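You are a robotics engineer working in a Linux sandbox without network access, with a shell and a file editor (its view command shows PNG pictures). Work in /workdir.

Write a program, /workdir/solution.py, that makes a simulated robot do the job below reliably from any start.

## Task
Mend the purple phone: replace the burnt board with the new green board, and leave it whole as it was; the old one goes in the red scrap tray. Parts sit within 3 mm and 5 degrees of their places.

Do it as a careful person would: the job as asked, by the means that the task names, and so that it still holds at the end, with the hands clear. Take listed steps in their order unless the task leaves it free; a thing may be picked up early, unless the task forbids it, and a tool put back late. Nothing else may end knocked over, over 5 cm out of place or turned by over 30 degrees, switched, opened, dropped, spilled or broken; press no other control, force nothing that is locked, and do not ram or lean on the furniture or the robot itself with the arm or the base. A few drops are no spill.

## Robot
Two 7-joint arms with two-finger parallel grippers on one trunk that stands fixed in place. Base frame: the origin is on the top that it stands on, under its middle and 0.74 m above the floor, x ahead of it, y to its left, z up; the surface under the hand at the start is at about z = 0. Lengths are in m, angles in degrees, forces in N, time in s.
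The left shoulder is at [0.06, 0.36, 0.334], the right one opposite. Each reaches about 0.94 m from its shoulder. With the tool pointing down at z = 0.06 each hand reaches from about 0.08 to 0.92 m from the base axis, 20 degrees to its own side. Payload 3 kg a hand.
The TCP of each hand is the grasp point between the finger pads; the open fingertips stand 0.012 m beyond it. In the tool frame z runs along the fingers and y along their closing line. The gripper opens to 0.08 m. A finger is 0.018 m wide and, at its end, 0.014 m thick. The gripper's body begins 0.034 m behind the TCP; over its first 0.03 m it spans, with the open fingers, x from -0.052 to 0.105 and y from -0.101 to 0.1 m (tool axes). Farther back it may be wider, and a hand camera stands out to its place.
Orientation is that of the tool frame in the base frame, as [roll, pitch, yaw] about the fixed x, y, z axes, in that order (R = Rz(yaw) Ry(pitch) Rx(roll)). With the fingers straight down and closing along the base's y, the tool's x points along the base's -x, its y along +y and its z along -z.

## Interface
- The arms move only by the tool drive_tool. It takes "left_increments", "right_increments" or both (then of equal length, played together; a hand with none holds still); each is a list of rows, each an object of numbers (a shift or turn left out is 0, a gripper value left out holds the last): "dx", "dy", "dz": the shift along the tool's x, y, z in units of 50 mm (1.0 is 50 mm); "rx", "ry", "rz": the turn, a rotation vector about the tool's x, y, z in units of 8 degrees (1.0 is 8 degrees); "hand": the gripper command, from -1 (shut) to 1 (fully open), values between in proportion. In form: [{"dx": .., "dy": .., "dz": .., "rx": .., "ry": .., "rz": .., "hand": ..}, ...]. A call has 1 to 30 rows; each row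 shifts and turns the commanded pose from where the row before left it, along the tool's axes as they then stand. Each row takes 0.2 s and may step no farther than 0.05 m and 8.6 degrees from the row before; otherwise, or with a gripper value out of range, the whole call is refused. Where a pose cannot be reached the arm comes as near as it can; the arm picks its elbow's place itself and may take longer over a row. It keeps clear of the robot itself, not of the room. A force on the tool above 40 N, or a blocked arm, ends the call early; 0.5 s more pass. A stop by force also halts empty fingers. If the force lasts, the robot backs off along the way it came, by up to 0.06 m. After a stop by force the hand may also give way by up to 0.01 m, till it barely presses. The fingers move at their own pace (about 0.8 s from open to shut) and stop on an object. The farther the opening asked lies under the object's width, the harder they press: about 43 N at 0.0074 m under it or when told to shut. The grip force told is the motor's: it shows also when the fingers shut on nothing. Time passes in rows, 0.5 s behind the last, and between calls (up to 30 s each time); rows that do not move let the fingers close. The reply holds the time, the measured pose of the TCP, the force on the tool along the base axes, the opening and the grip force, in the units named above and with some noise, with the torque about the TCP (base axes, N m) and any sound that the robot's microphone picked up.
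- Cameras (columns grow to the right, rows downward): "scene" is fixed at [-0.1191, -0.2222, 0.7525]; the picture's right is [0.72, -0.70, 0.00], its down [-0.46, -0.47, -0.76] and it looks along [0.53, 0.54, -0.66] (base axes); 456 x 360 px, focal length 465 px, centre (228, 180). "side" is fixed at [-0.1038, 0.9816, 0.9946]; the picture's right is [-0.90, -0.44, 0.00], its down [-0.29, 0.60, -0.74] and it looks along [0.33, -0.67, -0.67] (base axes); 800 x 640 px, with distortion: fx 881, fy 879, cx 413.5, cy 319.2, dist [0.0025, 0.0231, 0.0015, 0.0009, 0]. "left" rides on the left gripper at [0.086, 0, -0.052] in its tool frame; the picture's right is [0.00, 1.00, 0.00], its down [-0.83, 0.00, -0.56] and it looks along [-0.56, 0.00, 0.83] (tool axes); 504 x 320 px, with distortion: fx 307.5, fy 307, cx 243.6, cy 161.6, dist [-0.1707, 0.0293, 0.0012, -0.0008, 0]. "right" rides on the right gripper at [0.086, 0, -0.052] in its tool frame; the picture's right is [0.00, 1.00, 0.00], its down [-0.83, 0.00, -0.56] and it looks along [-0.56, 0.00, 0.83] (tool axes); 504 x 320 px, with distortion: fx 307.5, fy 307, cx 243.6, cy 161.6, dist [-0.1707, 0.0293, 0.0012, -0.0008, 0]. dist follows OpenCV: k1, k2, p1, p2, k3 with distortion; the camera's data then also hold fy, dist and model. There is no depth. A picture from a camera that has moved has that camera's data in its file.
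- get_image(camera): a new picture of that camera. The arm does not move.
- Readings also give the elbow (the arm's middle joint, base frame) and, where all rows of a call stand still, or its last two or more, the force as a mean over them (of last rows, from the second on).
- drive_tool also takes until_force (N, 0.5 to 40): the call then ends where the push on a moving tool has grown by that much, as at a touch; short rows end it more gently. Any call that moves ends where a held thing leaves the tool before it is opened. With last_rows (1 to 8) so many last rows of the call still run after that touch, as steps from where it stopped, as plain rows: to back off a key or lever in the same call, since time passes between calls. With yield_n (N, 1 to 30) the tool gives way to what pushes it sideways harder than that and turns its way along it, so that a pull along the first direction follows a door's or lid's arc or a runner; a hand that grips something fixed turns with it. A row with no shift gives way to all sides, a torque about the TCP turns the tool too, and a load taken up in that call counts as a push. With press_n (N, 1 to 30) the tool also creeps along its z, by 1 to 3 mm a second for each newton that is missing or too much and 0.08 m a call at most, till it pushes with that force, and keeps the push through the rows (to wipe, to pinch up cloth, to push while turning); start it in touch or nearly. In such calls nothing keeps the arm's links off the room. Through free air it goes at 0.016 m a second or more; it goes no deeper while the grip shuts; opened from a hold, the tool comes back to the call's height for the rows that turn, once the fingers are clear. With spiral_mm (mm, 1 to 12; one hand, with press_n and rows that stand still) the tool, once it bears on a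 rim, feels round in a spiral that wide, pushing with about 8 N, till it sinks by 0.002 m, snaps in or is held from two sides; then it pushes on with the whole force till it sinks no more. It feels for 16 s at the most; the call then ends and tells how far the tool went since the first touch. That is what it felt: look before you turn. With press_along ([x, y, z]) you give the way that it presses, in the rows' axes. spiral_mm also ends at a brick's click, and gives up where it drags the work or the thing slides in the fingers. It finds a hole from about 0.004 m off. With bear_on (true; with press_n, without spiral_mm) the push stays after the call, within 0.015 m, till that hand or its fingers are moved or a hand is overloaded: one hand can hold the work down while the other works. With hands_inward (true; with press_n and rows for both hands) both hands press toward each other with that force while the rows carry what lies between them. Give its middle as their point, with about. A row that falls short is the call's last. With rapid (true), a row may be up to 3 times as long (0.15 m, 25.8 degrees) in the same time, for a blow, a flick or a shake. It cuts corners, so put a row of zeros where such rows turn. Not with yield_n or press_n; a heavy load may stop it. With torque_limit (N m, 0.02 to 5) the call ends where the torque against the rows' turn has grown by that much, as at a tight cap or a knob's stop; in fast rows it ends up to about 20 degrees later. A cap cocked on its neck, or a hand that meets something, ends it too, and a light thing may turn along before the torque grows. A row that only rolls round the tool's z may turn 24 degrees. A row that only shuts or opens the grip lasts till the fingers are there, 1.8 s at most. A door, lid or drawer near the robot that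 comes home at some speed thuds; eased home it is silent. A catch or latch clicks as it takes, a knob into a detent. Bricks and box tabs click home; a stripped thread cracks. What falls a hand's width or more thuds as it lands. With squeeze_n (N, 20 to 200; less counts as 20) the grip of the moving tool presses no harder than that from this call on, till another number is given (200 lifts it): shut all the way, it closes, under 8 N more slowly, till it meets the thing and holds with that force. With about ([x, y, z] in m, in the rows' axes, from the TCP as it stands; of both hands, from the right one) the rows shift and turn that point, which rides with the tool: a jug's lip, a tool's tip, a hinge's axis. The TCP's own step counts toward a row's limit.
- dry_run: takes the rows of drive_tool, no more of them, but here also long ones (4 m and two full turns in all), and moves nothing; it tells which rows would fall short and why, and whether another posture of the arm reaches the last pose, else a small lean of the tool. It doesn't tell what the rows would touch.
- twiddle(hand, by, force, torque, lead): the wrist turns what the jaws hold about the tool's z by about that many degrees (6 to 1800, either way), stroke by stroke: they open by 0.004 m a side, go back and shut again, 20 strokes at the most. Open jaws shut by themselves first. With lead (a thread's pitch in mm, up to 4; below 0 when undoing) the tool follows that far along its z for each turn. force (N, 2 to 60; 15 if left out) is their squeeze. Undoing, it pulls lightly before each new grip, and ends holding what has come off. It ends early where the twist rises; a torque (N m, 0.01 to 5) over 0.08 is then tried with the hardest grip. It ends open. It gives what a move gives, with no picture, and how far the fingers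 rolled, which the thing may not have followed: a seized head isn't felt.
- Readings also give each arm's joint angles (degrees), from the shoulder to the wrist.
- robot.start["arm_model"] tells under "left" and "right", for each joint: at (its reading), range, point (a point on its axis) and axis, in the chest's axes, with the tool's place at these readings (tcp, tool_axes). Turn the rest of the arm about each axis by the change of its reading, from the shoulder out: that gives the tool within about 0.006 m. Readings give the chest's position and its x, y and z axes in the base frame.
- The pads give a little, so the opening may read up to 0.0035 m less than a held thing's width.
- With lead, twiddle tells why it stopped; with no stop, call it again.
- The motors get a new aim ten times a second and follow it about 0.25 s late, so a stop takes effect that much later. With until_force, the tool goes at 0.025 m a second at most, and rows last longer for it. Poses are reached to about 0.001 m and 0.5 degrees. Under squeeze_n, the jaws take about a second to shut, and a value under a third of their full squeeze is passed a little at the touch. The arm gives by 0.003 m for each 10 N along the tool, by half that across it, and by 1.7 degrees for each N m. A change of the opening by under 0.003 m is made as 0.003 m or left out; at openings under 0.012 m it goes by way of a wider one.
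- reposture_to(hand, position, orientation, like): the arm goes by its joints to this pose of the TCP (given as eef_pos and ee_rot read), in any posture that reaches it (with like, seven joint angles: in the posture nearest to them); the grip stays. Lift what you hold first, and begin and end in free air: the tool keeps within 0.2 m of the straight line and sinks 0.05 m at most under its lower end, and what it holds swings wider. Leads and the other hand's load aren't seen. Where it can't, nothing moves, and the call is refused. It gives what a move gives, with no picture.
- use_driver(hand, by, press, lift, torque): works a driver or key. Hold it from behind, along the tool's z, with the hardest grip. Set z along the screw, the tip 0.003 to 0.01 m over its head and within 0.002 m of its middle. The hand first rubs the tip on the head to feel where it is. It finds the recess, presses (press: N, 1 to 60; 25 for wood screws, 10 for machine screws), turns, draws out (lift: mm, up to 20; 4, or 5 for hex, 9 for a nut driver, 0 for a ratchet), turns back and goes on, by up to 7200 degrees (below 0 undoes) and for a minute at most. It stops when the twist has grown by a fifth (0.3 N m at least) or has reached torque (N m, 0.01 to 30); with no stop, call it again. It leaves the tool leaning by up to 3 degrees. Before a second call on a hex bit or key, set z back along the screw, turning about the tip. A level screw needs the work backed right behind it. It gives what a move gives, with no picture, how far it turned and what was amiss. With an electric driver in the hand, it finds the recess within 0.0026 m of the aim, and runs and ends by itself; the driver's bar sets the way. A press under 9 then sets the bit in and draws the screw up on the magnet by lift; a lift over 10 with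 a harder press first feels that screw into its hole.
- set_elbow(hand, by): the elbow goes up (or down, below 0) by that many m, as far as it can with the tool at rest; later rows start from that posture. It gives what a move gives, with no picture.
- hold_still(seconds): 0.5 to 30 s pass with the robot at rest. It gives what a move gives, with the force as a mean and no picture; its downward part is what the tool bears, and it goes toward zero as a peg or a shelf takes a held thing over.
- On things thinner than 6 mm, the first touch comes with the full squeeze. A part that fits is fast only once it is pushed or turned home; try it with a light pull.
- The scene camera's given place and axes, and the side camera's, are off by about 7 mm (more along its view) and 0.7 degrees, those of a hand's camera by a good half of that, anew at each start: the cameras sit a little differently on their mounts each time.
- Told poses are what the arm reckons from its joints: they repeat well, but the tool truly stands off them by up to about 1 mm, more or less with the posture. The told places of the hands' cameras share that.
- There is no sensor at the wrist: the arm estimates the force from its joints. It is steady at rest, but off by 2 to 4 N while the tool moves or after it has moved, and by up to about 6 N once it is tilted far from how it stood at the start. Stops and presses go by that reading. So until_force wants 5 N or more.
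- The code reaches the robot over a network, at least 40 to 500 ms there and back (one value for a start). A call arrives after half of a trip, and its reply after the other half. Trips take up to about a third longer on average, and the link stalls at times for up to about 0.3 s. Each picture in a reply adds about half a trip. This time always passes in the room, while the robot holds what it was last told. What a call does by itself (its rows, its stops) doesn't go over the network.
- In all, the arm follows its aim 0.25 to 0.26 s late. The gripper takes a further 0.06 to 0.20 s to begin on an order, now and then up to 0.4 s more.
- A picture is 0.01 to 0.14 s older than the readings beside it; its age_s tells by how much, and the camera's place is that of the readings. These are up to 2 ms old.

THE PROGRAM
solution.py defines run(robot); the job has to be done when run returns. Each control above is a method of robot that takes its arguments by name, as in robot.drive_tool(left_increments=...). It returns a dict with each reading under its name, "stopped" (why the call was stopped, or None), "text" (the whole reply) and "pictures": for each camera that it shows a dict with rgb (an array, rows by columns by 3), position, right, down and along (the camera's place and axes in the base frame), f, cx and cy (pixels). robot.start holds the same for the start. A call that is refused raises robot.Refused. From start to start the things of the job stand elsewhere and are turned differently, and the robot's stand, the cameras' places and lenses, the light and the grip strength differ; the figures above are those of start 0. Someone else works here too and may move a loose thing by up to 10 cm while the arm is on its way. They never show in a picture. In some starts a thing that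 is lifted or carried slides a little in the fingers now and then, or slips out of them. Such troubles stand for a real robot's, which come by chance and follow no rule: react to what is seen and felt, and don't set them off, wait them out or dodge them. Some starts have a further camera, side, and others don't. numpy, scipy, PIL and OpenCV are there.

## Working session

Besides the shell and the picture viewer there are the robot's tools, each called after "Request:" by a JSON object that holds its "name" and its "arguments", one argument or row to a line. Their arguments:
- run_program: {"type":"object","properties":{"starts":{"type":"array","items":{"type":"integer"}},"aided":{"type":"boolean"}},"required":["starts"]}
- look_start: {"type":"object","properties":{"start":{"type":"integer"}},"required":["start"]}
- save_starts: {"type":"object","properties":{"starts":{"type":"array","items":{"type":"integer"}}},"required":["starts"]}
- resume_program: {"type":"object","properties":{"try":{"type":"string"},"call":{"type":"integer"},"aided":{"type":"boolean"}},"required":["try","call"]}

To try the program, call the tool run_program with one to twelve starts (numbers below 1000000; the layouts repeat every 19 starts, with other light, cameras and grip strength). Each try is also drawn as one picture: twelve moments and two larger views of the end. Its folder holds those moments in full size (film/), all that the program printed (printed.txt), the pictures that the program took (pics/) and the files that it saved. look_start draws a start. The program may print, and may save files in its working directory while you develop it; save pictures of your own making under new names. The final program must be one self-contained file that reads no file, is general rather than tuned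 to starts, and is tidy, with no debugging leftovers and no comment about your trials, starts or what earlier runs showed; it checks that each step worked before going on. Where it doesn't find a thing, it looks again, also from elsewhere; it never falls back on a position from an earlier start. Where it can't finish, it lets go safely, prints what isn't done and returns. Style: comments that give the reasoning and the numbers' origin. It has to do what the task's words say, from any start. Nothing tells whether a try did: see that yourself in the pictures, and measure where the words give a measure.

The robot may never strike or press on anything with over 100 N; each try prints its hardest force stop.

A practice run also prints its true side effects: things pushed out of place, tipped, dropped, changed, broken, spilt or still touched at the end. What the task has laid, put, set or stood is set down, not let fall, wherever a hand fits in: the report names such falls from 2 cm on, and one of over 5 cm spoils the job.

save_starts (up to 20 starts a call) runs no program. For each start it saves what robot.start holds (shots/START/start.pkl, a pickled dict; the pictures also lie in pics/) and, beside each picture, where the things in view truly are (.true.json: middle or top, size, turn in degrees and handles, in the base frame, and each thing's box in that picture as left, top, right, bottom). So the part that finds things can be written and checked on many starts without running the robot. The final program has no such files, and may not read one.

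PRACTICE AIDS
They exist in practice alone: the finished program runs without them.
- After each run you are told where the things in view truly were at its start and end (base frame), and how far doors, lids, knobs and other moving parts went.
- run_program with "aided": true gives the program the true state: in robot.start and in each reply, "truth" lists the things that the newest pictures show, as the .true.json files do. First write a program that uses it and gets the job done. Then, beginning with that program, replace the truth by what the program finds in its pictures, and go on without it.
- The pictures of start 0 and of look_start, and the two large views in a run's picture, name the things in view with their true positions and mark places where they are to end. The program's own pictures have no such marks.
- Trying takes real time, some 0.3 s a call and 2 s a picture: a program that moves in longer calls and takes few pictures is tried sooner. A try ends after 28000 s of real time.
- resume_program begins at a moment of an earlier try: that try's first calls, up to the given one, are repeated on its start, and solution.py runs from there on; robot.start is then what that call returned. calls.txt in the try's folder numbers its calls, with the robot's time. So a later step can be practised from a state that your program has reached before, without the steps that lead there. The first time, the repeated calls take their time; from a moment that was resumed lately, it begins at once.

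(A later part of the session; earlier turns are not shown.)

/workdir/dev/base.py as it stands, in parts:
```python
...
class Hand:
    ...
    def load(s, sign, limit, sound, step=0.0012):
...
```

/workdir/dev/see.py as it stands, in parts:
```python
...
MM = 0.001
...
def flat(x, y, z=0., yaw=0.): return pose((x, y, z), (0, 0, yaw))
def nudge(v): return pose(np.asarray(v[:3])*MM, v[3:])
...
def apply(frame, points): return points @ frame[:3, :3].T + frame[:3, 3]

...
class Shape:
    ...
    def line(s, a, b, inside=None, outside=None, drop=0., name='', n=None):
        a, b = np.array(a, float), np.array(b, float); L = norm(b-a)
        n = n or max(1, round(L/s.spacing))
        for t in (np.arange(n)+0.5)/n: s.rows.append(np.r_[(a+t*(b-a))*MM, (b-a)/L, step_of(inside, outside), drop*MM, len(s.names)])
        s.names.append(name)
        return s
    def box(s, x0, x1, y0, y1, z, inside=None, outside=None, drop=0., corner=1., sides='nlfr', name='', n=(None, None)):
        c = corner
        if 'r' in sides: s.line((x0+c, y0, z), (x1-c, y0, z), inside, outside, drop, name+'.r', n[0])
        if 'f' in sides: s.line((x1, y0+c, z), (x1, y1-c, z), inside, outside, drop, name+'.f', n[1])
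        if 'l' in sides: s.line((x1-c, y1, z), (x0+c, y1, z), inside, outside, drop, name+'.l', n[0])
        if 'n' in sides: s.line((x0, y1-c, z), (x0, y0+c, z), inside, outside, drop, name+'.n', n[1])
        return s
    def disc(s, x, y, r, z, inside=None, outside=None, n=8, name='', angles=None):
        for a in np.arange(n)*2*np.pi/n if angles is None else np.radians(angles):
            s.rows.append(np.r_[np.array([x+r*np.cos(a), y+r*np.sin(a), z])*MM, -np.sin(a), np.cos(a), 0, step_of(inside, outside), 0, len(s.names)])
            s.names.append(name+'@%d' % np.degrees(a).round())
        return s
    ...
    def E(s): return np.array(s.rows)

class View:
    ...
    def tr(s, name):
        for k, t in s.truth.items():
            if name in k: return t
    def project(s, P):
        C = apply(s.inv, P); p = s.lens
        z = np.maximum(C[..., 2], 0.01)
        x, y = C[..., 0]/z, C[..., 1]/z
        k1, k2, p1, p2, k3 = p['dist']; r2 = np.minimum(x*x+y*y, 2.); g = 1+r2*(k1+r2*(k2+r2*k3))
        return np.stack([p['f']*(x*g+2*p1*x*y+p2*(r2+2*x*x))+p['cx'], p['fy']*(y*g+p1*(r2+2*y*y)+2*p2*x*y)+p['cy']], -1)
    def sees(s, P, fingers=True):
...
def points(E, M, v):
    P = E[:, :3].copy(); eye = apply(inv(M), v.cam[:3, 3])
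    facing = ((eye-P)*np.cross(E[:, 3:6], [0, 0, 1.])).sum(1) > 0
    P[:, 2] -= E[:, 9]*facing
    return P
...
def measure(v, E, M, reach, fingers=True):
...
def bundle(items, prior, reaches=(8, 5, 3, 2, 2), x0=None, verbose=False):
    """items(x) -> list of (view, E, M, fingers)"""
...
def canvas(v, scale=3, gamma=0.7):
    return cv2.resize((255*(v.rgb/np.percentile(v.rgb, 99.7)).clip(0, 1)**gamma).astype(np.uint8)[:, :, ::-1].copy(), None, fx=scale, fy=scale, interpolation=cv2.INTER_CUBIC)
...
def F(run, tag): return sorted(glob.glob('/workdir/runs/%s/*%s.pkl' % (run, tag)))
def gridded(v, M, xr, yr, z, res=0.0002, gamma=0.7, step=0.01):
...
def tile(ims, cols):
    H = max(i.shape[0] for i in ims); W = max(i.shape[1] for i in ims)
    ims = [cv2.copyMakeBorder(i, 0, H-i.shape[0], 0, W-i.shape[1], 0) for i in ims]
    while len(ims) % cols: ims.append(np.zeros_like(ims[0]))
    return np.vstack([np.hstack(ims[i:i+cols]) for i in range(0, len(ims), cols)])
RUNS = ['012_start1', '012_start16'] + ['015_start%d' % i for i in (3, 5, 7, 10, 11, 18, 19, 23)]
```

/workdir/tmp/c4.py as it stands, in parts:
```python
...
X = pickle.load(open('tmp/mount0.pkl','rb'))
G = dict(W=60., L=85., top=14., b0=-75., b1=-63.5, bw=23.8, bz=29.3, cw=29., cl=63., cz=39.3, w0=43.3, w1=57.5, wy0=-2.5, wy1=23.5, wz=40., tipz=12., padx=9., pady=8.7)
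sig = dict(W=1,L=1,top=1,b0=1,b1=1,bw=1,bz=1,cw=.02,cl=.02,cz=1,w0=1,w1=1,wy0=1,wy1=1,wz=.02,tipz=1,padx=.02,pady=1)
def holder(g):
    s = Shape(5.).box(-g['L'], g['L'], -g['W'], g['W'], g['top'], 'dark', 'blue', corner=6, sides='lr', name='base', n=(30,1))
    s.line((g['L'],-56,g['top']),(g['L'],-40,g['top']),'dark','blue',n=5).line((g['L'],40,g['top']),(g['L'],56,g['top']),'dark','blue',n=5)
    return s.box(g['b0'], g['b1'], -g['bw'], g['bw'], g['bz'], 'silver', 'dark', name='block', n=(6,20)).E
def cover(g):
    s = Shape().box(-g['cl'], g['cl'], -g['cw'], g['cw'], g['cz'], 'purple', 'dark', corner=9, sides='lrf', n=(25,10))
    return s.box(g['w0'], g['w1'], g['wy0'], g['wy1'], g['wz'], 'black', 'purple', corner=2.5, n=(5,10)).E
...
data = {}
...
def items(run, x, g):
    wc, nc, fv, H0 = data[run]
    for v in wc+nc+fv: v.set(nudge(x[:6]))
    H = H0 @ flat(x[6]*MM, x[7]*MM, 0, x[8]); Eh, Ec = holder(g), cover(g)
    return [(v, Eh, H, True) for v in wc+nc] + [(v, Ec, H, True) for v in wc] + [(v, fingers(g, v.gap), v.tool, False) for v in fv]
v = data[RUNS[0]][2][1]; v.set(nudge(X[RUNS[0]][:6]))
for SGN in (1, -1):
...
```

```bash
cd /workdir; python - <<'E'
s=open('tmp/c4.py').read()
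s=s[:s.index("v = data[RUNS[0]]")]
s+='''
keys = list(G); S = np.array([sig[k] for k in keys]); PR = np.array([5,5,15,.5,.5,.5,10,10,3])
g = dict(G)
for run in RUNS:
    X[run] = bundle(lambda x: items(run, x, g), PR, (16,10,6,4,3), x0=X[run])
z = np.zeros(len(keys))
def gof(z): return {k: G[k]+a*b for k, a, b in zip(keys, z, S)}
for reach in (6, 4, 3, 2, 2, 2):
    A = np.eye(len(keys)); b = z.copy(); blocks = {}
    for run in RUNS:
        x = X[run]
        ms = [measure(v, E, M, reach, f) for v, E, M, f in items(run, x, gof(z))]
        def res(x, z): return np.concatenate([((v.project(apply(M, E[:, :3]))-m.q)*m.n).sum(1)*m.w for (v, E, M, f), m in zip(items(run, x, gof(z)), ms)])
        r = res(x, z); w = 1/(1+(r/(0.25*reach))**2)
        Jx = np.array([(res(x+1e-3*e*PR, z)-r)/1e-3 for e in np.eye(9)]).T
        Jz = np.array([(res(x, z+1e-3*e)-r)/1e-3 for e in np.eye(len(z))]).T
        Hxx = Jx.T@(Jx*w[:, None])+np.eye(9); Hxz = Jx.T@(Jz*w[:, None]); bx = Jx.T@(w*r)+x/PR
        A += Jz.T@(Jz*w[:, None]) - Hxz.T@np.linalg.solve(Hxx, Hxz); b += Jz.T@(w*r) - Hxz.T@np.linalg.solve(Hxx, bx)
        blocks[run] = Hxx, Hxz, bx, np.median(np.abs(r[r != 0]))
    dz = -np.linalg.solve(A, b); z += dz
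    for run, (Hxx, Hxz, bx, med) in blocks.items(): X[run] = X[run] - np.linalg.solve(Hxx, bx+Hxz@dz)*PR
print({k: round(float(v), 2) for k, v in gof(z).items()})
for run in RUNS: print(run, X[run], round(blocks[run][3], 2))
pickle.dump(X, open('tmp/mount1.pkl', 'wb'))
'''
open('tmp/c4.py','w').write(s)
E
time python tmp/c4.py
```

```text
{'W': 59.72, 'L': 84.18, 'top': 13.84, 'b0': -74.68, 'b1': -64.33, 'bw': 23.64, 'bz': 29.54, 'cw': 29.02, 'cl': 63.0, 'cz': 39.16, 'w0': 41.52, 'w1': 55.74, 'wy0': -2.45, 'wy1': 23.44, 'wz': 40.02, 'tipz': 9.5, 'padx': 9.0, 'pady': 8.76}
012_start1 [-2.86  0.64  4.39  0.03  0.03 -0.03  1.53  0.18  0.05] 0.35
012_start16 [-1.25  0.23 16.1   0.21 -0.09 -0.01  1.55 -0.46 -0.21] 0.34
015_start3 [ 1.01 -1.32 -2.94 -0.12  0.11  0.35  1.73  0.4   0.32] 0.37
015_start5 [-2.81  2.15  0.58  0.36  0.25 -0.16  0.41 -0.37  0.03] 0.3
015_start7 [ 0.1   0.17  6.43 -0.42 -0.17  0.08  0.63 -0.69  0.04] 0.33
015_start10 [-0.75 -2.85 11.88 -0.28  0.67 -0.28  0.18  0.33  0.09] 0.3
015_start11 [ 3.04 -1.17  0.33  0.25 -0.12 -0.6   0.49  0.56  0.28] 0.29
015_start18 [ 0.29  0.92  1.24 -0.1   0.21 -0.32  1.36 -0.48  0.02] 0.28
015_start19 [-1.67 -1.62  2.41  0.32 -0.02  0.11  0.82 -0.08  0.28] 0.27
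015_start23 [ 0.13 -0.36  1.61  0.4   0.45 -0.19 -0.    0.57  0.05] 0.29
real	0m19.047s
user	0m18.878s
sys	0m0.312s
```

```bash
cd /workdir; python - <<'E'
s=open('tmp/c4.py').read()
s=s[:s.index("keys = list(G)")]
s+='''
X = pickle.load(open('tmp/mount1.pkl','rb'))
g={'W': 59.72, 'L': 84.18, 'top': 13.84, 'b0': -74.68, 'b1': -64.33, 'bw': 23.64, 'bz': 29.54, 'cw': 29.02, 'cl': 63.0, 'cz': 39.16, 'w0': 41.52, 'w1': 55.74, 'wy0': -2.45, 'wy1': 23.44, 'wz': 40.02, 'tipz': 9.5, 'padx': 9.0, 'pady': 8.76}
out={}
for run in RUNS:
    x=X[run]; wc,nc,fv,H0=data[run]; items(run,x,g); H = H0 @ flat(x[6]*MM, x[7]*MM, 0, x[8])
    for v in wc+nc:
        E = np.vstack([holder(g)]+[cover(g)]*(v in wc))
        y = bundle(lambda y: [(v,E,H@nudge(y),True)], [3,3,3,.05,.05,1], (4,3,2,2))
        m = measure(v,E,H@nudge(y),2)
        out.setdefault(v.name.split('/')[-1], []).append(np.r_[y[[0,1,2,5]]+[x[6],x[7],0,x[8]], np.median(np.abs(m.off[m.good])), m.good.sum()/m.seen.sum()])
for k,a in out.items(): print(k.ljust(22), np.mean(a,0), np.std(a,0))
'''
open('tmp/c5.py','w').write(s)
E
time python tmp/c5.py
```

```text
008_calib.pkl          [0.8  0.05 0.18 0.16 0.13 0.88] [0.67 0.45 0.13 0.15 0.03 0.02]
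009_calib.pkl          [ 0.8  -0.01  0.1   0.06  0.15  0.88] [0.66 0.44 0.16 0.13 0.02 0.01]
010_calib.pkl          [0.5  0.01 0.04 0.06 0.22 0.81] [0.53 0.51 0.29 0.11 0.04 0.02]
011_calib.pkl          [ 0.81 -0.03  0.05  0.11  0.13  1.  ] [0.64 0.54 0.12 0.12 0.02 0.01]
012_cover_pre.pkl      [ 0.81 -0.02  0.02  0.1   0.17  0.91] [0.61 0.46 0.13 0.14 0.03 0.04]
013_cover_open.pkl     [ 0.92  0.05 -0.13  0.12  0.19  0.93] [0.55 0.48 0.11 0.13 0.04 0.05]
014_cover_up.pkl       [ 0.88 -0.02 -0.06  0.08  0.21  0.88] [0.65 0.37 0.14 0.15 0.06 0.06]
017_aerial_pre.pkl     [ 0.75  0.1  -0.02  0.09  0.21  0.86] [0.59 0.4  0.1  0.16 0.07 0.12]
018_aerial_open.pkl    [ 0.59  0.1  -0.03  0.11  0.23  0.78] [0.6  0.39 0.06 0.2  0.07 0.09]
022_battery_pre.pkl    [ 0.91 -0.01 -0.06  0.08  0.18  0.9 ] [0.6  0.43 0.1  0.18 0.04 0.07]
023_battery_open.pkl   [0.88 0.02 0.03 0.13 0.16 0.95] [0.6  0.43 0.09 0.15 0.04 0.06]
027_speaker_pre.pkl    [ 0.79 -0.13 -0.01  0.15  0.2   0.82] [0.6  0.5  0.18 0.19 0.06 0.09]
028_speaker_open.pkl   [ 0.76 -0.01  0.07  0.2   0.21  0.73] [0.6  0.41 0.16 0.17 0.05 0.07]
real	0m2.178s
user	0m2.121s
sys	0m0.253s
```

```bash
cd /workdir; cat > dev/data.py <<'E'
from see import *
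np.set_printoptions(precision=2, suppress=True, linewidth=200)
X = pickle.load(open('/workdir/tmp/mount1.pkl','rb'))
HOLDER = Shape(5.).box(-85, 85, -59.7, 59.7, 13.85, 'dark', 'blue', corner=6, sides='lr', name='base', n=(30,1))
HOLDER.line((84.7,-56,13.85),(84.7,-40,13.85),'dark','blue',n=5).line((84.7,40,13.85),(84.7,56,13.85),'dark','blue',n=5)
HOLDER.box(-74.2, -63.8, -23.65, 23.65, 29.55, 'silver', 'dark', name='block', n=(6,20))
def views(run, tag): return [View(f, nudge(X[run][:6])) for f in F(run, tag)]
def home0(run):
    x = X[run]; t = views(run, 'calib')[0].tr('purple')
    return flat(*t['centre'][:2]) @ flat((x[6]-0.5)*MM, x[7]*MM, 0, x[8])
def fit(v, E, M, prior, reaches=(6, 4, 3, 2, 2)):
    y = bundle(lambda y: [(v, E, M@nudge(y), True)], prior, reaches)
    M = M@nudge(y); m = measure(v, E, M, 2)
    return M, m.good.sum()/max(m.seen.sum(), 1), m
def holder_in(v, run): return fit(v, HOLDER.E, home0(run), [3,3,.2,.05,.05,2])[0]
NAME = dict(cover='purple', aerial='aerial', battery='silver battery', speaker='speaker', old='burnt', new='new green')
def true_pose(v, run, k):
    t = v.tr(NAME[k])
    if t is None: return None
    x = X[run]
    return flat(t['centre'][0]+(x[6]-.5)*MM, t['centre'][1]+x[7]*MM, t['foot_top_z'][0], t['yaw']+90)
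E
cat > tmp/g1.py <<'E'
import sys; sys.path.insert(0,'/workdir/dev')
from data import *
ims=[]
for run in ('015_start5','015_start18'):
  for tag,z,xr in (('aerial_pre',.038,(-.066,-.032)),('speaker_pre',.037,(-.066,-.026)),('old_pre',.0322,(-.066,-.026)),('new_done',.0322,(-.066,-.026))):
    v=views(run,tag)[0]; H=holder_in(v,run)
    ims.append(gridded(v,H,xr,(-.03,.03),z,0.000125,step=.005))
cv2.imwrite('tmp/a.png',tile(ims,4))
E
python tmp/g1.py
```

```text
(no output)
```

View /workdir/tmp/a.png

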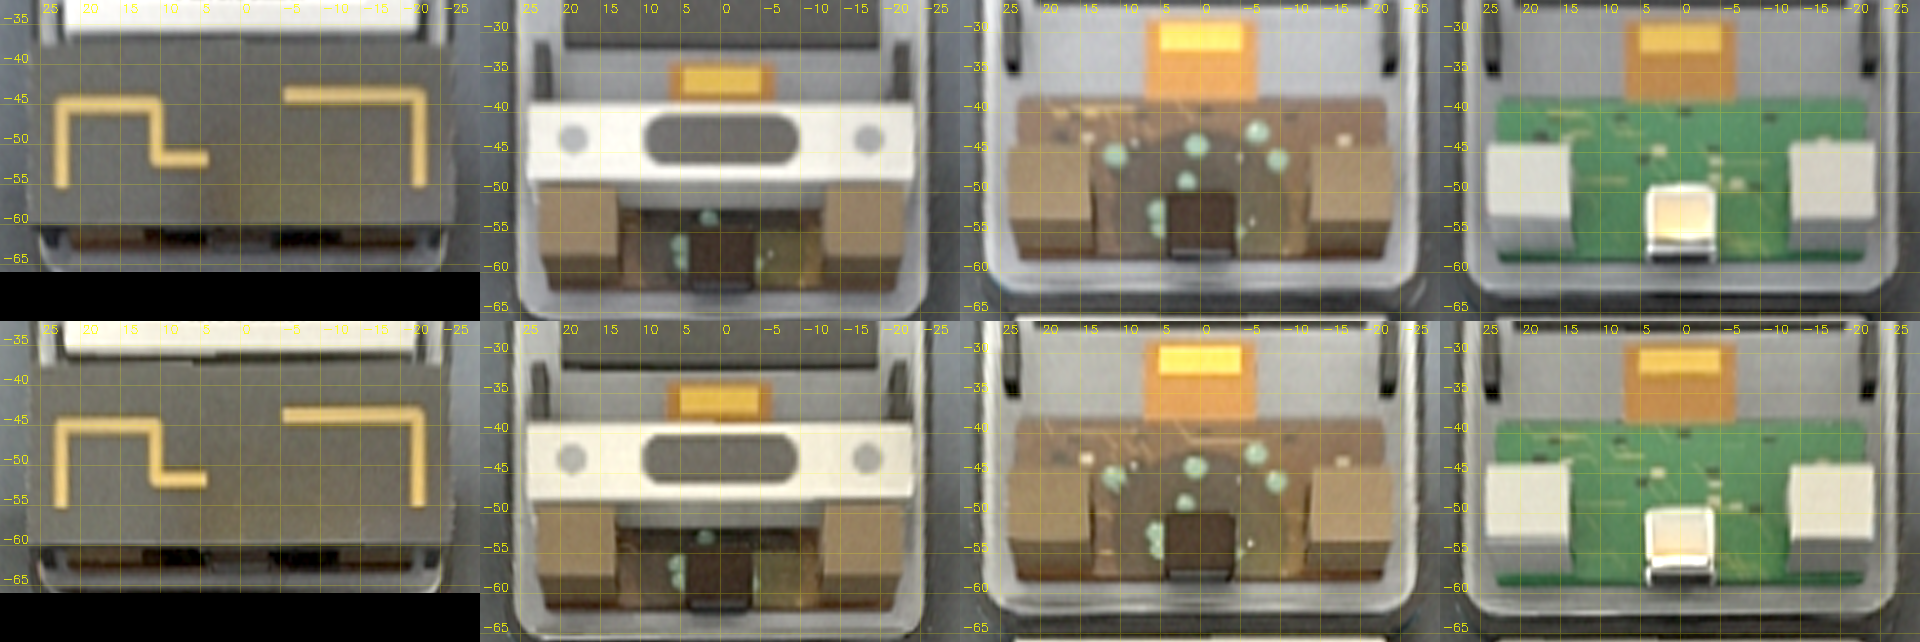

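```bash
cd /workdir; cat > tmp/g2.py <<'E'
import sys; sys.path.insert(0,'/workdir/dev')
from data import *
ims=[]
for run in ('015_start5','015_start10','015_start18','015_start7','012_start1', '015_start19'):
  for tag in ('new_over','speaker_over','aerial_over'):
    v=views(run,tag)[0]
    c=v.project(apply(v.tool,np.array([0,0,0.008]))).round().astype(int)
    im=v.rgb[c[1]-45:c[1]+40, c[0]-105:c[0]+105]
    im=(255*(im/np.percentile(im,99.5)).clip(0,1)**0.7).astype(np.uint8)[:,:,::-1]
    ims.append(cv2.resize(im,None,fx=3,fy=3,interpolation=cv2.INTER_CUBIC)[::-1,::-1].copy())
cv2.imwrite('tmp/a.png',tile(ims,3))
E
python tmp/g2.py
```

```text
(no output)
```

View /workdir/tmp/a.png

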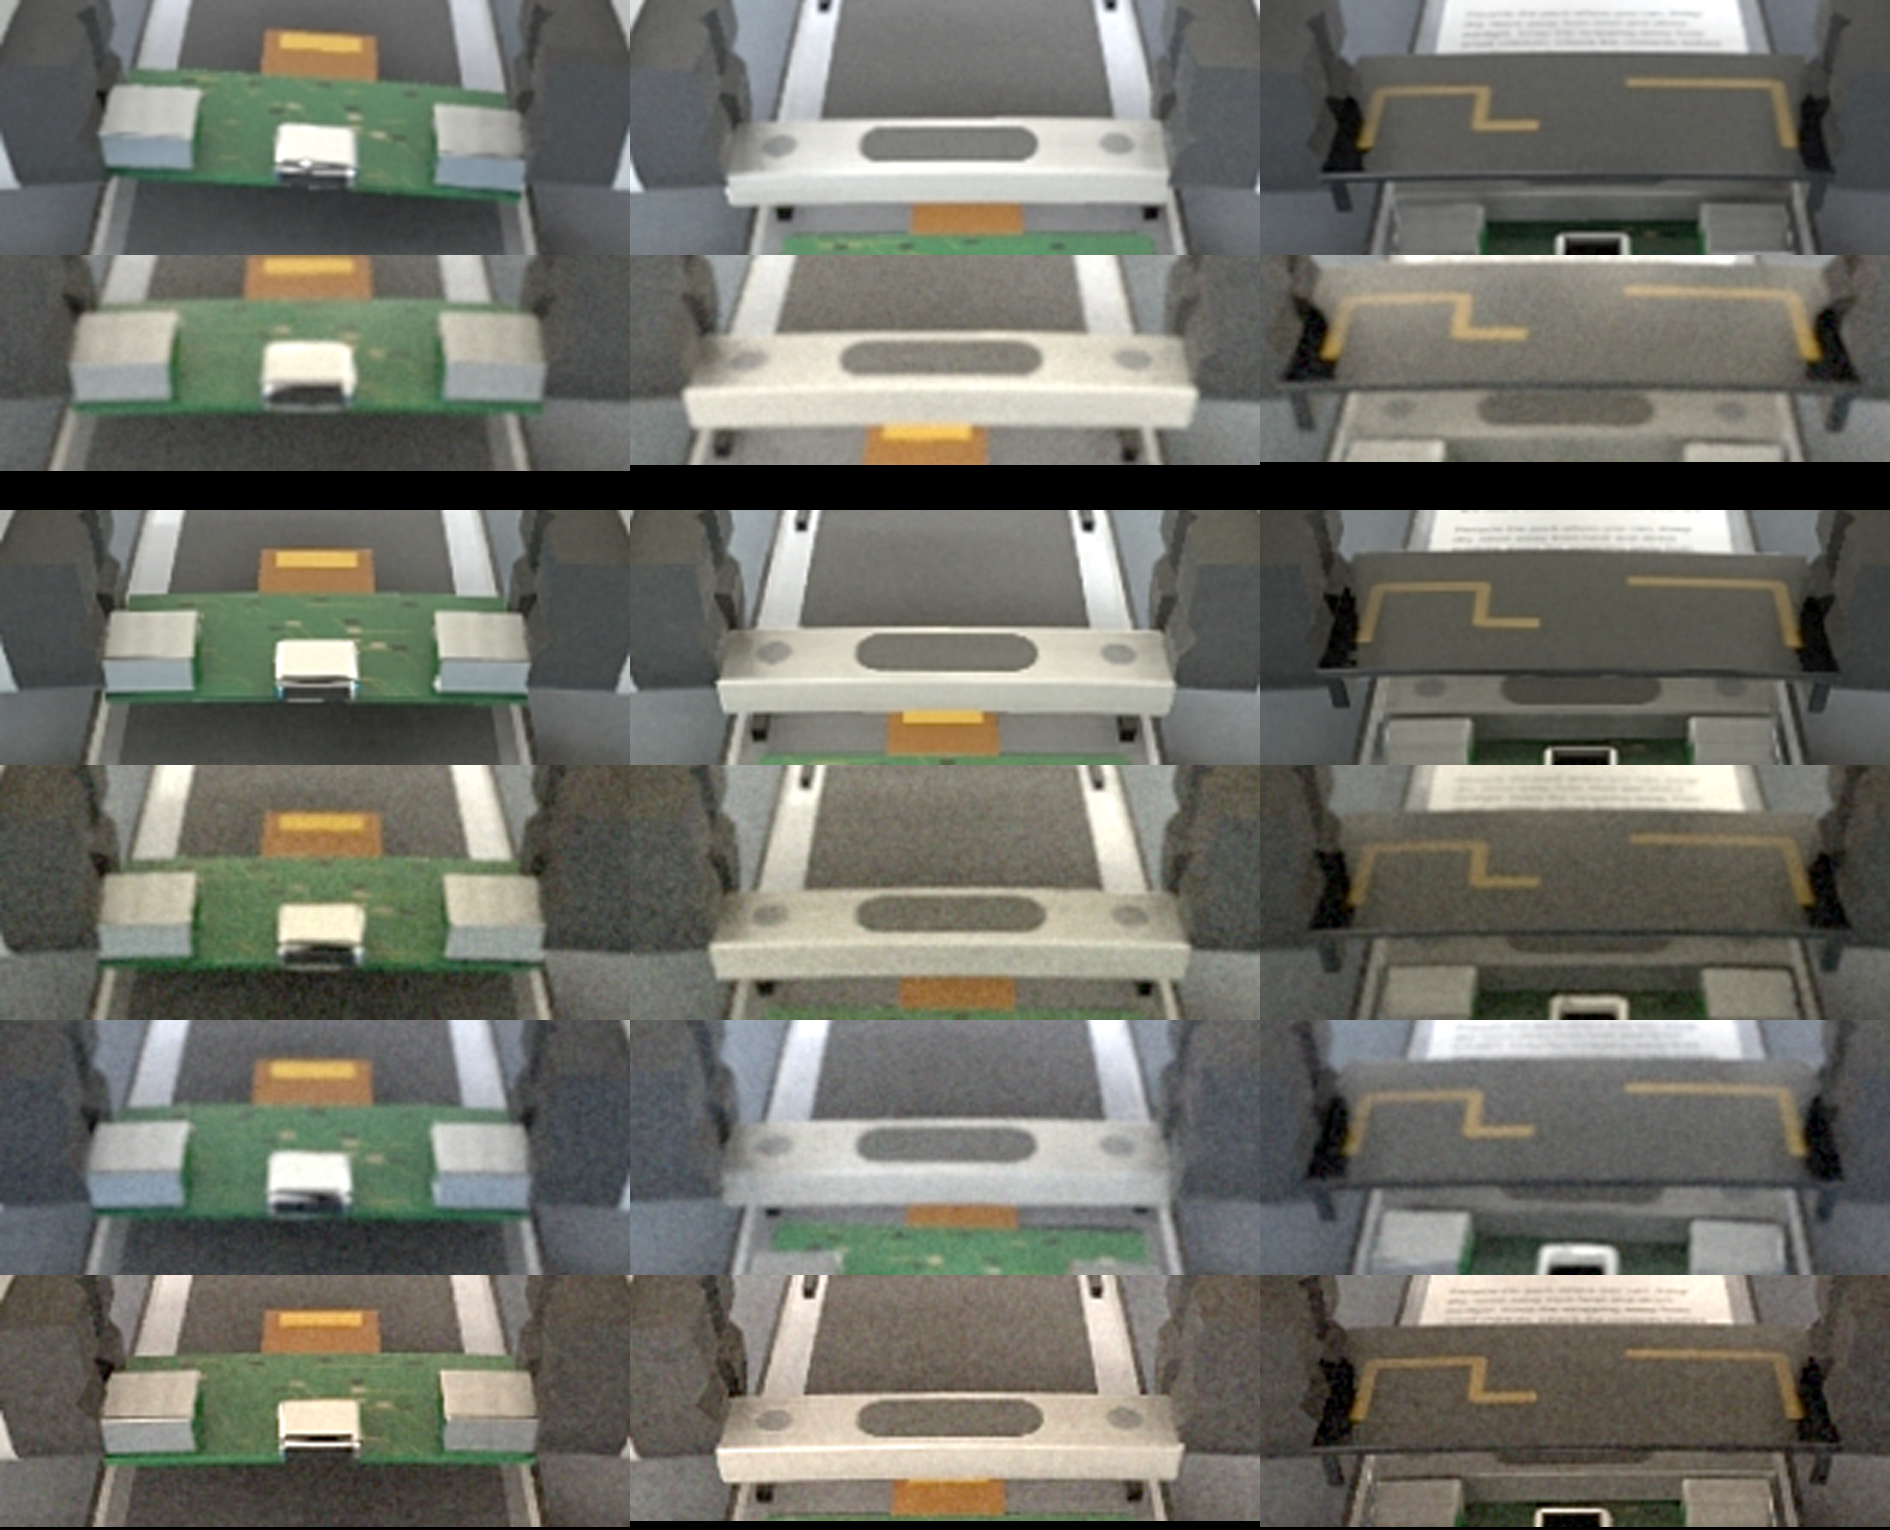

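```bash
cd /workdir; cat > dev/tune.py <<'E'
from data import *
def tune(shape, G, sig, obs, reaches=(5, 4, 3, 2, 2, 2)):
    """obs: list of [view, M0, prior6]"""
    keys = list(G); S = np.array([sig.get(k, 1.) for k in keys]); z = np.zeros(len(keys))
    gof = lambda z: {k: G[k]+a*b for k, a, b in zip(keys, z, S)}
    ys = [bundle(lambda y: [(v, shape(G).E, M@nudge(y), True)], pr, (8, 5, 3)) for v, M, pr in obs]
    for reach in reaches:
        A = np.eye(len(keys)); b = z.copy(); blocks = []
        E = shape(gof(z)).E; dE = [shape(gof(z+1e-3*e)).E for e in np.eye(len(z))]
        for (v, M, pr), y in zip(obs, ys):
            pr = np.array(pr); m = measure(v, E, M@nudge(y), reach)
            def res(y, E): W = M@nudge(y); return ((v.project(apply(W, points(E, W, v)))-m.q)*m.n).sum(1)*m.w
            r = res(y, E); w = 1/(1+(r/(0.25*reach))**2)
            Jx = np.array([(res(y+1e-3*e*pr, E)-r)/1e-3 for e in np.eye(6)]).T
            Jz = np.array([(res(y, e)-r)/1e-3 for e in dE]).T
            Hxx = Jx.T@(Jx*w[:, None])+np.eye(6); Hxz = Jx.T@(Jz*w[:, None]); bx = Jx.T@(w*r)+y/pr
            A += Jz.T@(Jz*w[:, None]) - Hxz.T@np.linalg.solve(Hxx, Hxz); b += Jz.T@(w*r) - Hxz.T@np.linalg.solve(Hxx, bx)
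            blocks.append((Hxx, Hxz, bx, pr))
        dz = -np.linalg.solve(A, b); z += dz
        ys = [y - np.linalg.solve(Hxx, bx+Hxz@dz)*pr for y, (Hxx, Hxz, bx, pr) in zip(ys, blocks)]
    g = {k: round(float(v), 2) for k, v in gof(z).items()}
    print(g)
    return g, ys
def stats(sh, groups):
    E = sh.E; ids = E[:, 10].astype(int); out = {}
    for gname, lst in groups.items():
        ms = [measure(v, E, M, 2) for v, M in lst]
        for i, name in enumerate(sh.names):
            key = name.split('@')[0]
            out.setdefault(key, {}).setdefault(gname, []).append(np.array([np.c_[m.seen, m.good, m.off, m.strength][ids == i] for m in ms]).reshape(-1, 4))
    print(' '*10, *[g.ljust(22) for g in groups])
    for name, d in out.items():
        row = []
        for gname, a in d.items():
            a = np.vstack(a); s = a[:, 0] > 0; g = a[:, 1] > 0
            row.append(('%3d%% %3d%% %+.2f s%3d' % (100*s.mean(), 100*g.sum()/s.sum(), np.median(a[s & (a[:, 3] > 7), 2]), np.median(a[s, 3])) if g.sum() > 2 else '-').ljust(22))
        print(name.ljust(10), *row)
AT_HOME = [.1, .1, .05, .05, .05, .1]; LYING = [3, 3, .2, .1, .1, 3]; HELD = [3, 1, 1, 2, 2, 2]
def gather(k, home, home_tags, shift=0., hand_z=0.013):
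    obs = {'home': [], 'mat': [], 'hand': []}
    for run in RUNS:
        for t in home_tags:
            for v in views(run, t): obs['home'].append([v, holder_in(v, run) @ flat(home[0], 0, home[1]), AT_HOME])
        for t in ('put', 'find', 'hover', 'at'):
            for v in views(run, k+'_'+t):
                M = true_pose(v, run, k)
                if M is not None and v.tr(NAME[k])['tilt'] < 2 and M[2, 3] < 0.015 and v.sees(M[:3, 3]): obs['mat'].append([v, M @ flat(shift, 0), LYING])
        for t in ('up', 'over'):
            for v in views(run, k+'_'+t):
                M = true_pose(v, run, k)
                if M is not None and v.gap > 0.04 and norm(M[:3, 3]-v.tool[:3, 3]) < 0.02: obs['hand'].append([v, M @ flat(shift, 0), HELD])
    return obs
def work(shape, G, sig, obs):
    allobs = sum(obs.values(), [])
    g, ys = tune(shape, G, sig, allobs); it = iter(ys); groups = {}
    for name, lst in obs.items():
        yy = [next(it) for _ in lst]
        if lst:
            groups[name] = [(v, M@nudge(y)) for (v, M, _), y in zip(lst, yy)]
            print(name, len(lst), 'mean', np.mean(yy, 0), 'sd', np.std(yy, 0))
    stats(shape(g), groups)
    return g, groups
E
cat > tmp/t1.py <<'E'
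import sys; sys.path.insert(0,'/workdir/dev')
from tune import *
def aerial(g):
    s = Shape(); z = g['z']; w = g['w']
    def trace(x0,x1,y0,y1,sides,name,n): s.box(x0,x1,y0,y1,z,'gold','dark',corner=0.3,sides=sides,name=name,n=(n,n))
    trace(g['e1'],2.5,g['y1']-w,g['y1']+w,'lr','t1',6)
    trace(g['x2']-w,g['x2']+w,12,21,'nf','t2',6)
    trace(-1.5,2.8,g['y3']-w,g['y3']+w,'lr','t3',3)
    trace(g['x4']-w,g['x4']+w,g['e4'],9.5,'nf','t4',4)
    trace(g['x5']-w,g['x5']+w,-21,g['e5'],'nf','t5',9)
    trace(g['e1'],3.8,g['y6']-w,g['y6']+w,'lr','t6',6)
    s.box(g['n'],g['f'],-g['W'],g['W'],z,sides='lrf',name='out',n=(8,16))
    s.line((g['n'],24,g['zn']),(g['n'],-24,g['zn']),name='out.n',n=16)
    return s
G=dict(z=7.,w=.8,e1=-6.,y1=22.3,x2=4.,y3=10.7,x4=-2.7,e4=4.5,x5=5.2,e5=-5.8,y6=-22.3,n=-11.,f=11.,W=26.5,zn=6.)
g,gr=work(aerial,G,dict(e1=.01,e4=.01,e5=.01),gather('aerial',(-.049,.031),('aerial_pre','aerial_open')))
def speaker(g):
    s = Shape(); z = g['z']; c = g['c']
    s.box(c-g['r'],c+g['r'],-g['l'],g['l'],z,'dark','silver',corner=0,sides='nf',name='slot',n=(8,8))
    s.disc(c,g['l'],g['r'],z,'dark','silver',name='end',angles=(30,60,90,120,150)).disc(c,-g['l'],g['r'],z,'dark','silver',name='end',angles=(210,240,270,300,330))
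    s.disc(c,g['dy'],g['dr'],z,'dark','silver',name='dot').disc(c,-g['dy'],g['dr'],z,'dark','silver',name='dot')
    s.box(c-g['L'],c+g['L'],-g['W'],g['W'],z,'silver','dark',drop=g['drop'],name='out',n=(4,20))
    return s
G=dict(z=5.,c=0.,r=3.1,l=6.6,dy=18.4,dr=1.9,L=4.6,W=24.,drop=4.)
g,gr=work(speaker,G,{},gather('speaker',(-.0435,.032),('speaker_pre','speaker_open','battery_pre','battery_open')))
E
time python tmp/t1.py
```

```text
{'z': 7.5, 'w': 0.81, 'e1': -6.0, 'y1': 22.21, 'x2': 3.59, 'y3': 10.46, 'x4': -3.16, 'e4': 4.5, 'x5': 4.78, 'e5': -5.8, 'y6': -22.09, 'n': -10.49, 'f': 11.0, 'W': 26.25, 'zn': 6.54}
home 20 mean [ 0.   -0.01  0.   -0.   -0.    0.  ] sd [0.06 0.06 0.02 0.   0.   0.01]
mat 37 mean [-0.74 -0.04 -0.03 -0.    0.    0.15] sd [0.35 0.33 0.06 0.   0.01 0.34]
hand 19 mean [-0.71 -0.25  0.02  0.02 -0.8   0.07] sd [0.29 0.38 0.28 0.25 0.44 0.23]
           home                   mat                    hand                  
t1.r       100% 100% -0.23 s 30   100% 100% -0.00 s 43   100% 100% -0.18 s 16  
t1.l       100% 100% -0.13 s 28   100% 100% -0.11 s 41   100%  99% -0.03 s 23  
t2.f       100% 100% +0.11 s 31   100% 100% +0.06 s 42   100% 100% +0.05 s 18  
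t2.n       100% 100% +0.11 s 31   100% 100% +0.17 s 43   100% 100% -0.02 s 21  
t3.r       100% 100% -0.24 s 30   100% 100% -0.07 s 40   100% 100% -0.26 s 22  
t3.l       100% 100% -0.15 s 29   100% 100% -0.07 s 39   100% 100% -0.30 s 22  
t4.f       100% 100% -0.04 s 35   100% 100% +0.00 s 44   100% 100% +0.38 s 28  
t4.n       100% 100% +0.15 s 38   100% 100% +0.21 s 45   100% 100% -0.32 s 29  
t5.f       100% 100% +0.13 s 31   100% 100% +0.08 s 48   100% 100% +0.14 s 23  
t5.n       100% 100% +0.17 s 32   100% 100% +0.14 s 47   100% 100% -0.00 s 24  
t6.r       100% 100% +0.10 s 28   100% 100% -0.06 s 43   100% 100% +0.08 s 26  
t6.l       100% 100% -0.15 s 28   100% 100% +0.09 s 43   100% 100% +0.01 s 18  
out.r      100%  62% -0.42 s 10   100% 100% +0.15 s 17    36%  43% -0.99 s 14  
out.f       90%  71% +0.10 s 14    94%  99% +0.02 s 27    78%  93% -0.18 s 79  
out.l      100%  43% -0.57 s  8   100%  98% +0.09 s 18    55%  68% -0.60 s 16  
out.n      100%  59% -0.15 s 18   100%  86% -0.13 s 19   100%  88% +0.21 s 22  
{'z': 5.32, 'c': -0.1, 'r': 3.13, 'l': 6.58, 'dy': 18.38, 'dr': 1.81, 'L': 4.54, 'W': 23.99, 'drop': 4.4}
home 40 mean [ 0.   -0.01  0.    0.    0.    0.  ] sd [0.06 0.04 0.02 0.   0.   0.01]
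mat 39 mean [-0.61 -0.19 -0.05  0.    0.    0.13] sd [0.32 0.3  0.07 0.   0.   0.32]
hand 19 mean [-0.41 -0.11 -0.26  0.14 -0.2   0.1 ] sd [0.43 0.26 0.37 0.27 0.32 0.32]
           home                   mat                    hand                  
slot.f     100% 100% +0.05 s 79   100% 100% -0.14 s 89   100% 100% -0.07 s 53  
slot.n     100% 100% +0.04 s 78   100% 100% +0.03 s 94   100% 100% +0.01 s 63  
end        100% 100% +0.10 s 70   100% 100% -0.08 s 79   100% 100% +0.06 s 45  
dot        100% 100% +0.04 s 36   100% 100% -0.07 s 41   100%  96% -0.01 s 19  
out.r      100%  79% +0.04 s 54   100% 100% -0.08 s 73    26%  25% -1.29 s 26  
out.f      100%  99% -0.03 s 72   100% 100% +0.02 s 79   100%  85% +0.00 s 53  
out.l      100%  80% +0.17 s 59   100%  99% +0.04 s 75    38%  27% -1.04 s 16  
out.n      100%  59% +0.01 s 19   100%  97% -0.03 s 21   100%  91% +0.03 s 33  
real	0m13.366s
user	0m13.197s
sys	0m0.332s
```

```bash
cd /workdir; cat > tmp/g3.py <<'E'
import sys; sys.path.insert(0,'/workdir/dev')
from data import *
ims=[]
for run in ('015_start5','015_start10','015_start18'):
  for tag in ('battery_over','cover_over'):
    v=views(run,tag)[0]
    ims.append(canvas(v,2)[::-1,::-1][:560,60:-40].copy())
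cv2.imwrite('tmp/a.png',tile(ims,2))
ims=[]
for run in ('015_start5',):
    v=views(run,'battery_pre')[0]; H=holder_in(v,run)
    ims.append(gridded(v,H,(-.042,.03),(-.03,.03),.038,0.000125,step=.005))
    v=views(run,'cover_pre')[0]; H=holder_in(v,run)
    ims.append(gridded(v,H,(-.076,-.03),(-.035,.035),.04,0.000125,step=.005))
    v=views(run,'calib')[2]; H=holder_in(v,run)
    ims.append(gridded(v,H,(0.03,.1),(-.035,.035),.04,0.000125,step=.005))
cv2.imwrite('tmp/b.png',tile(ims,3))
E
python tmp/g3.py
```

```text
(no output)
```

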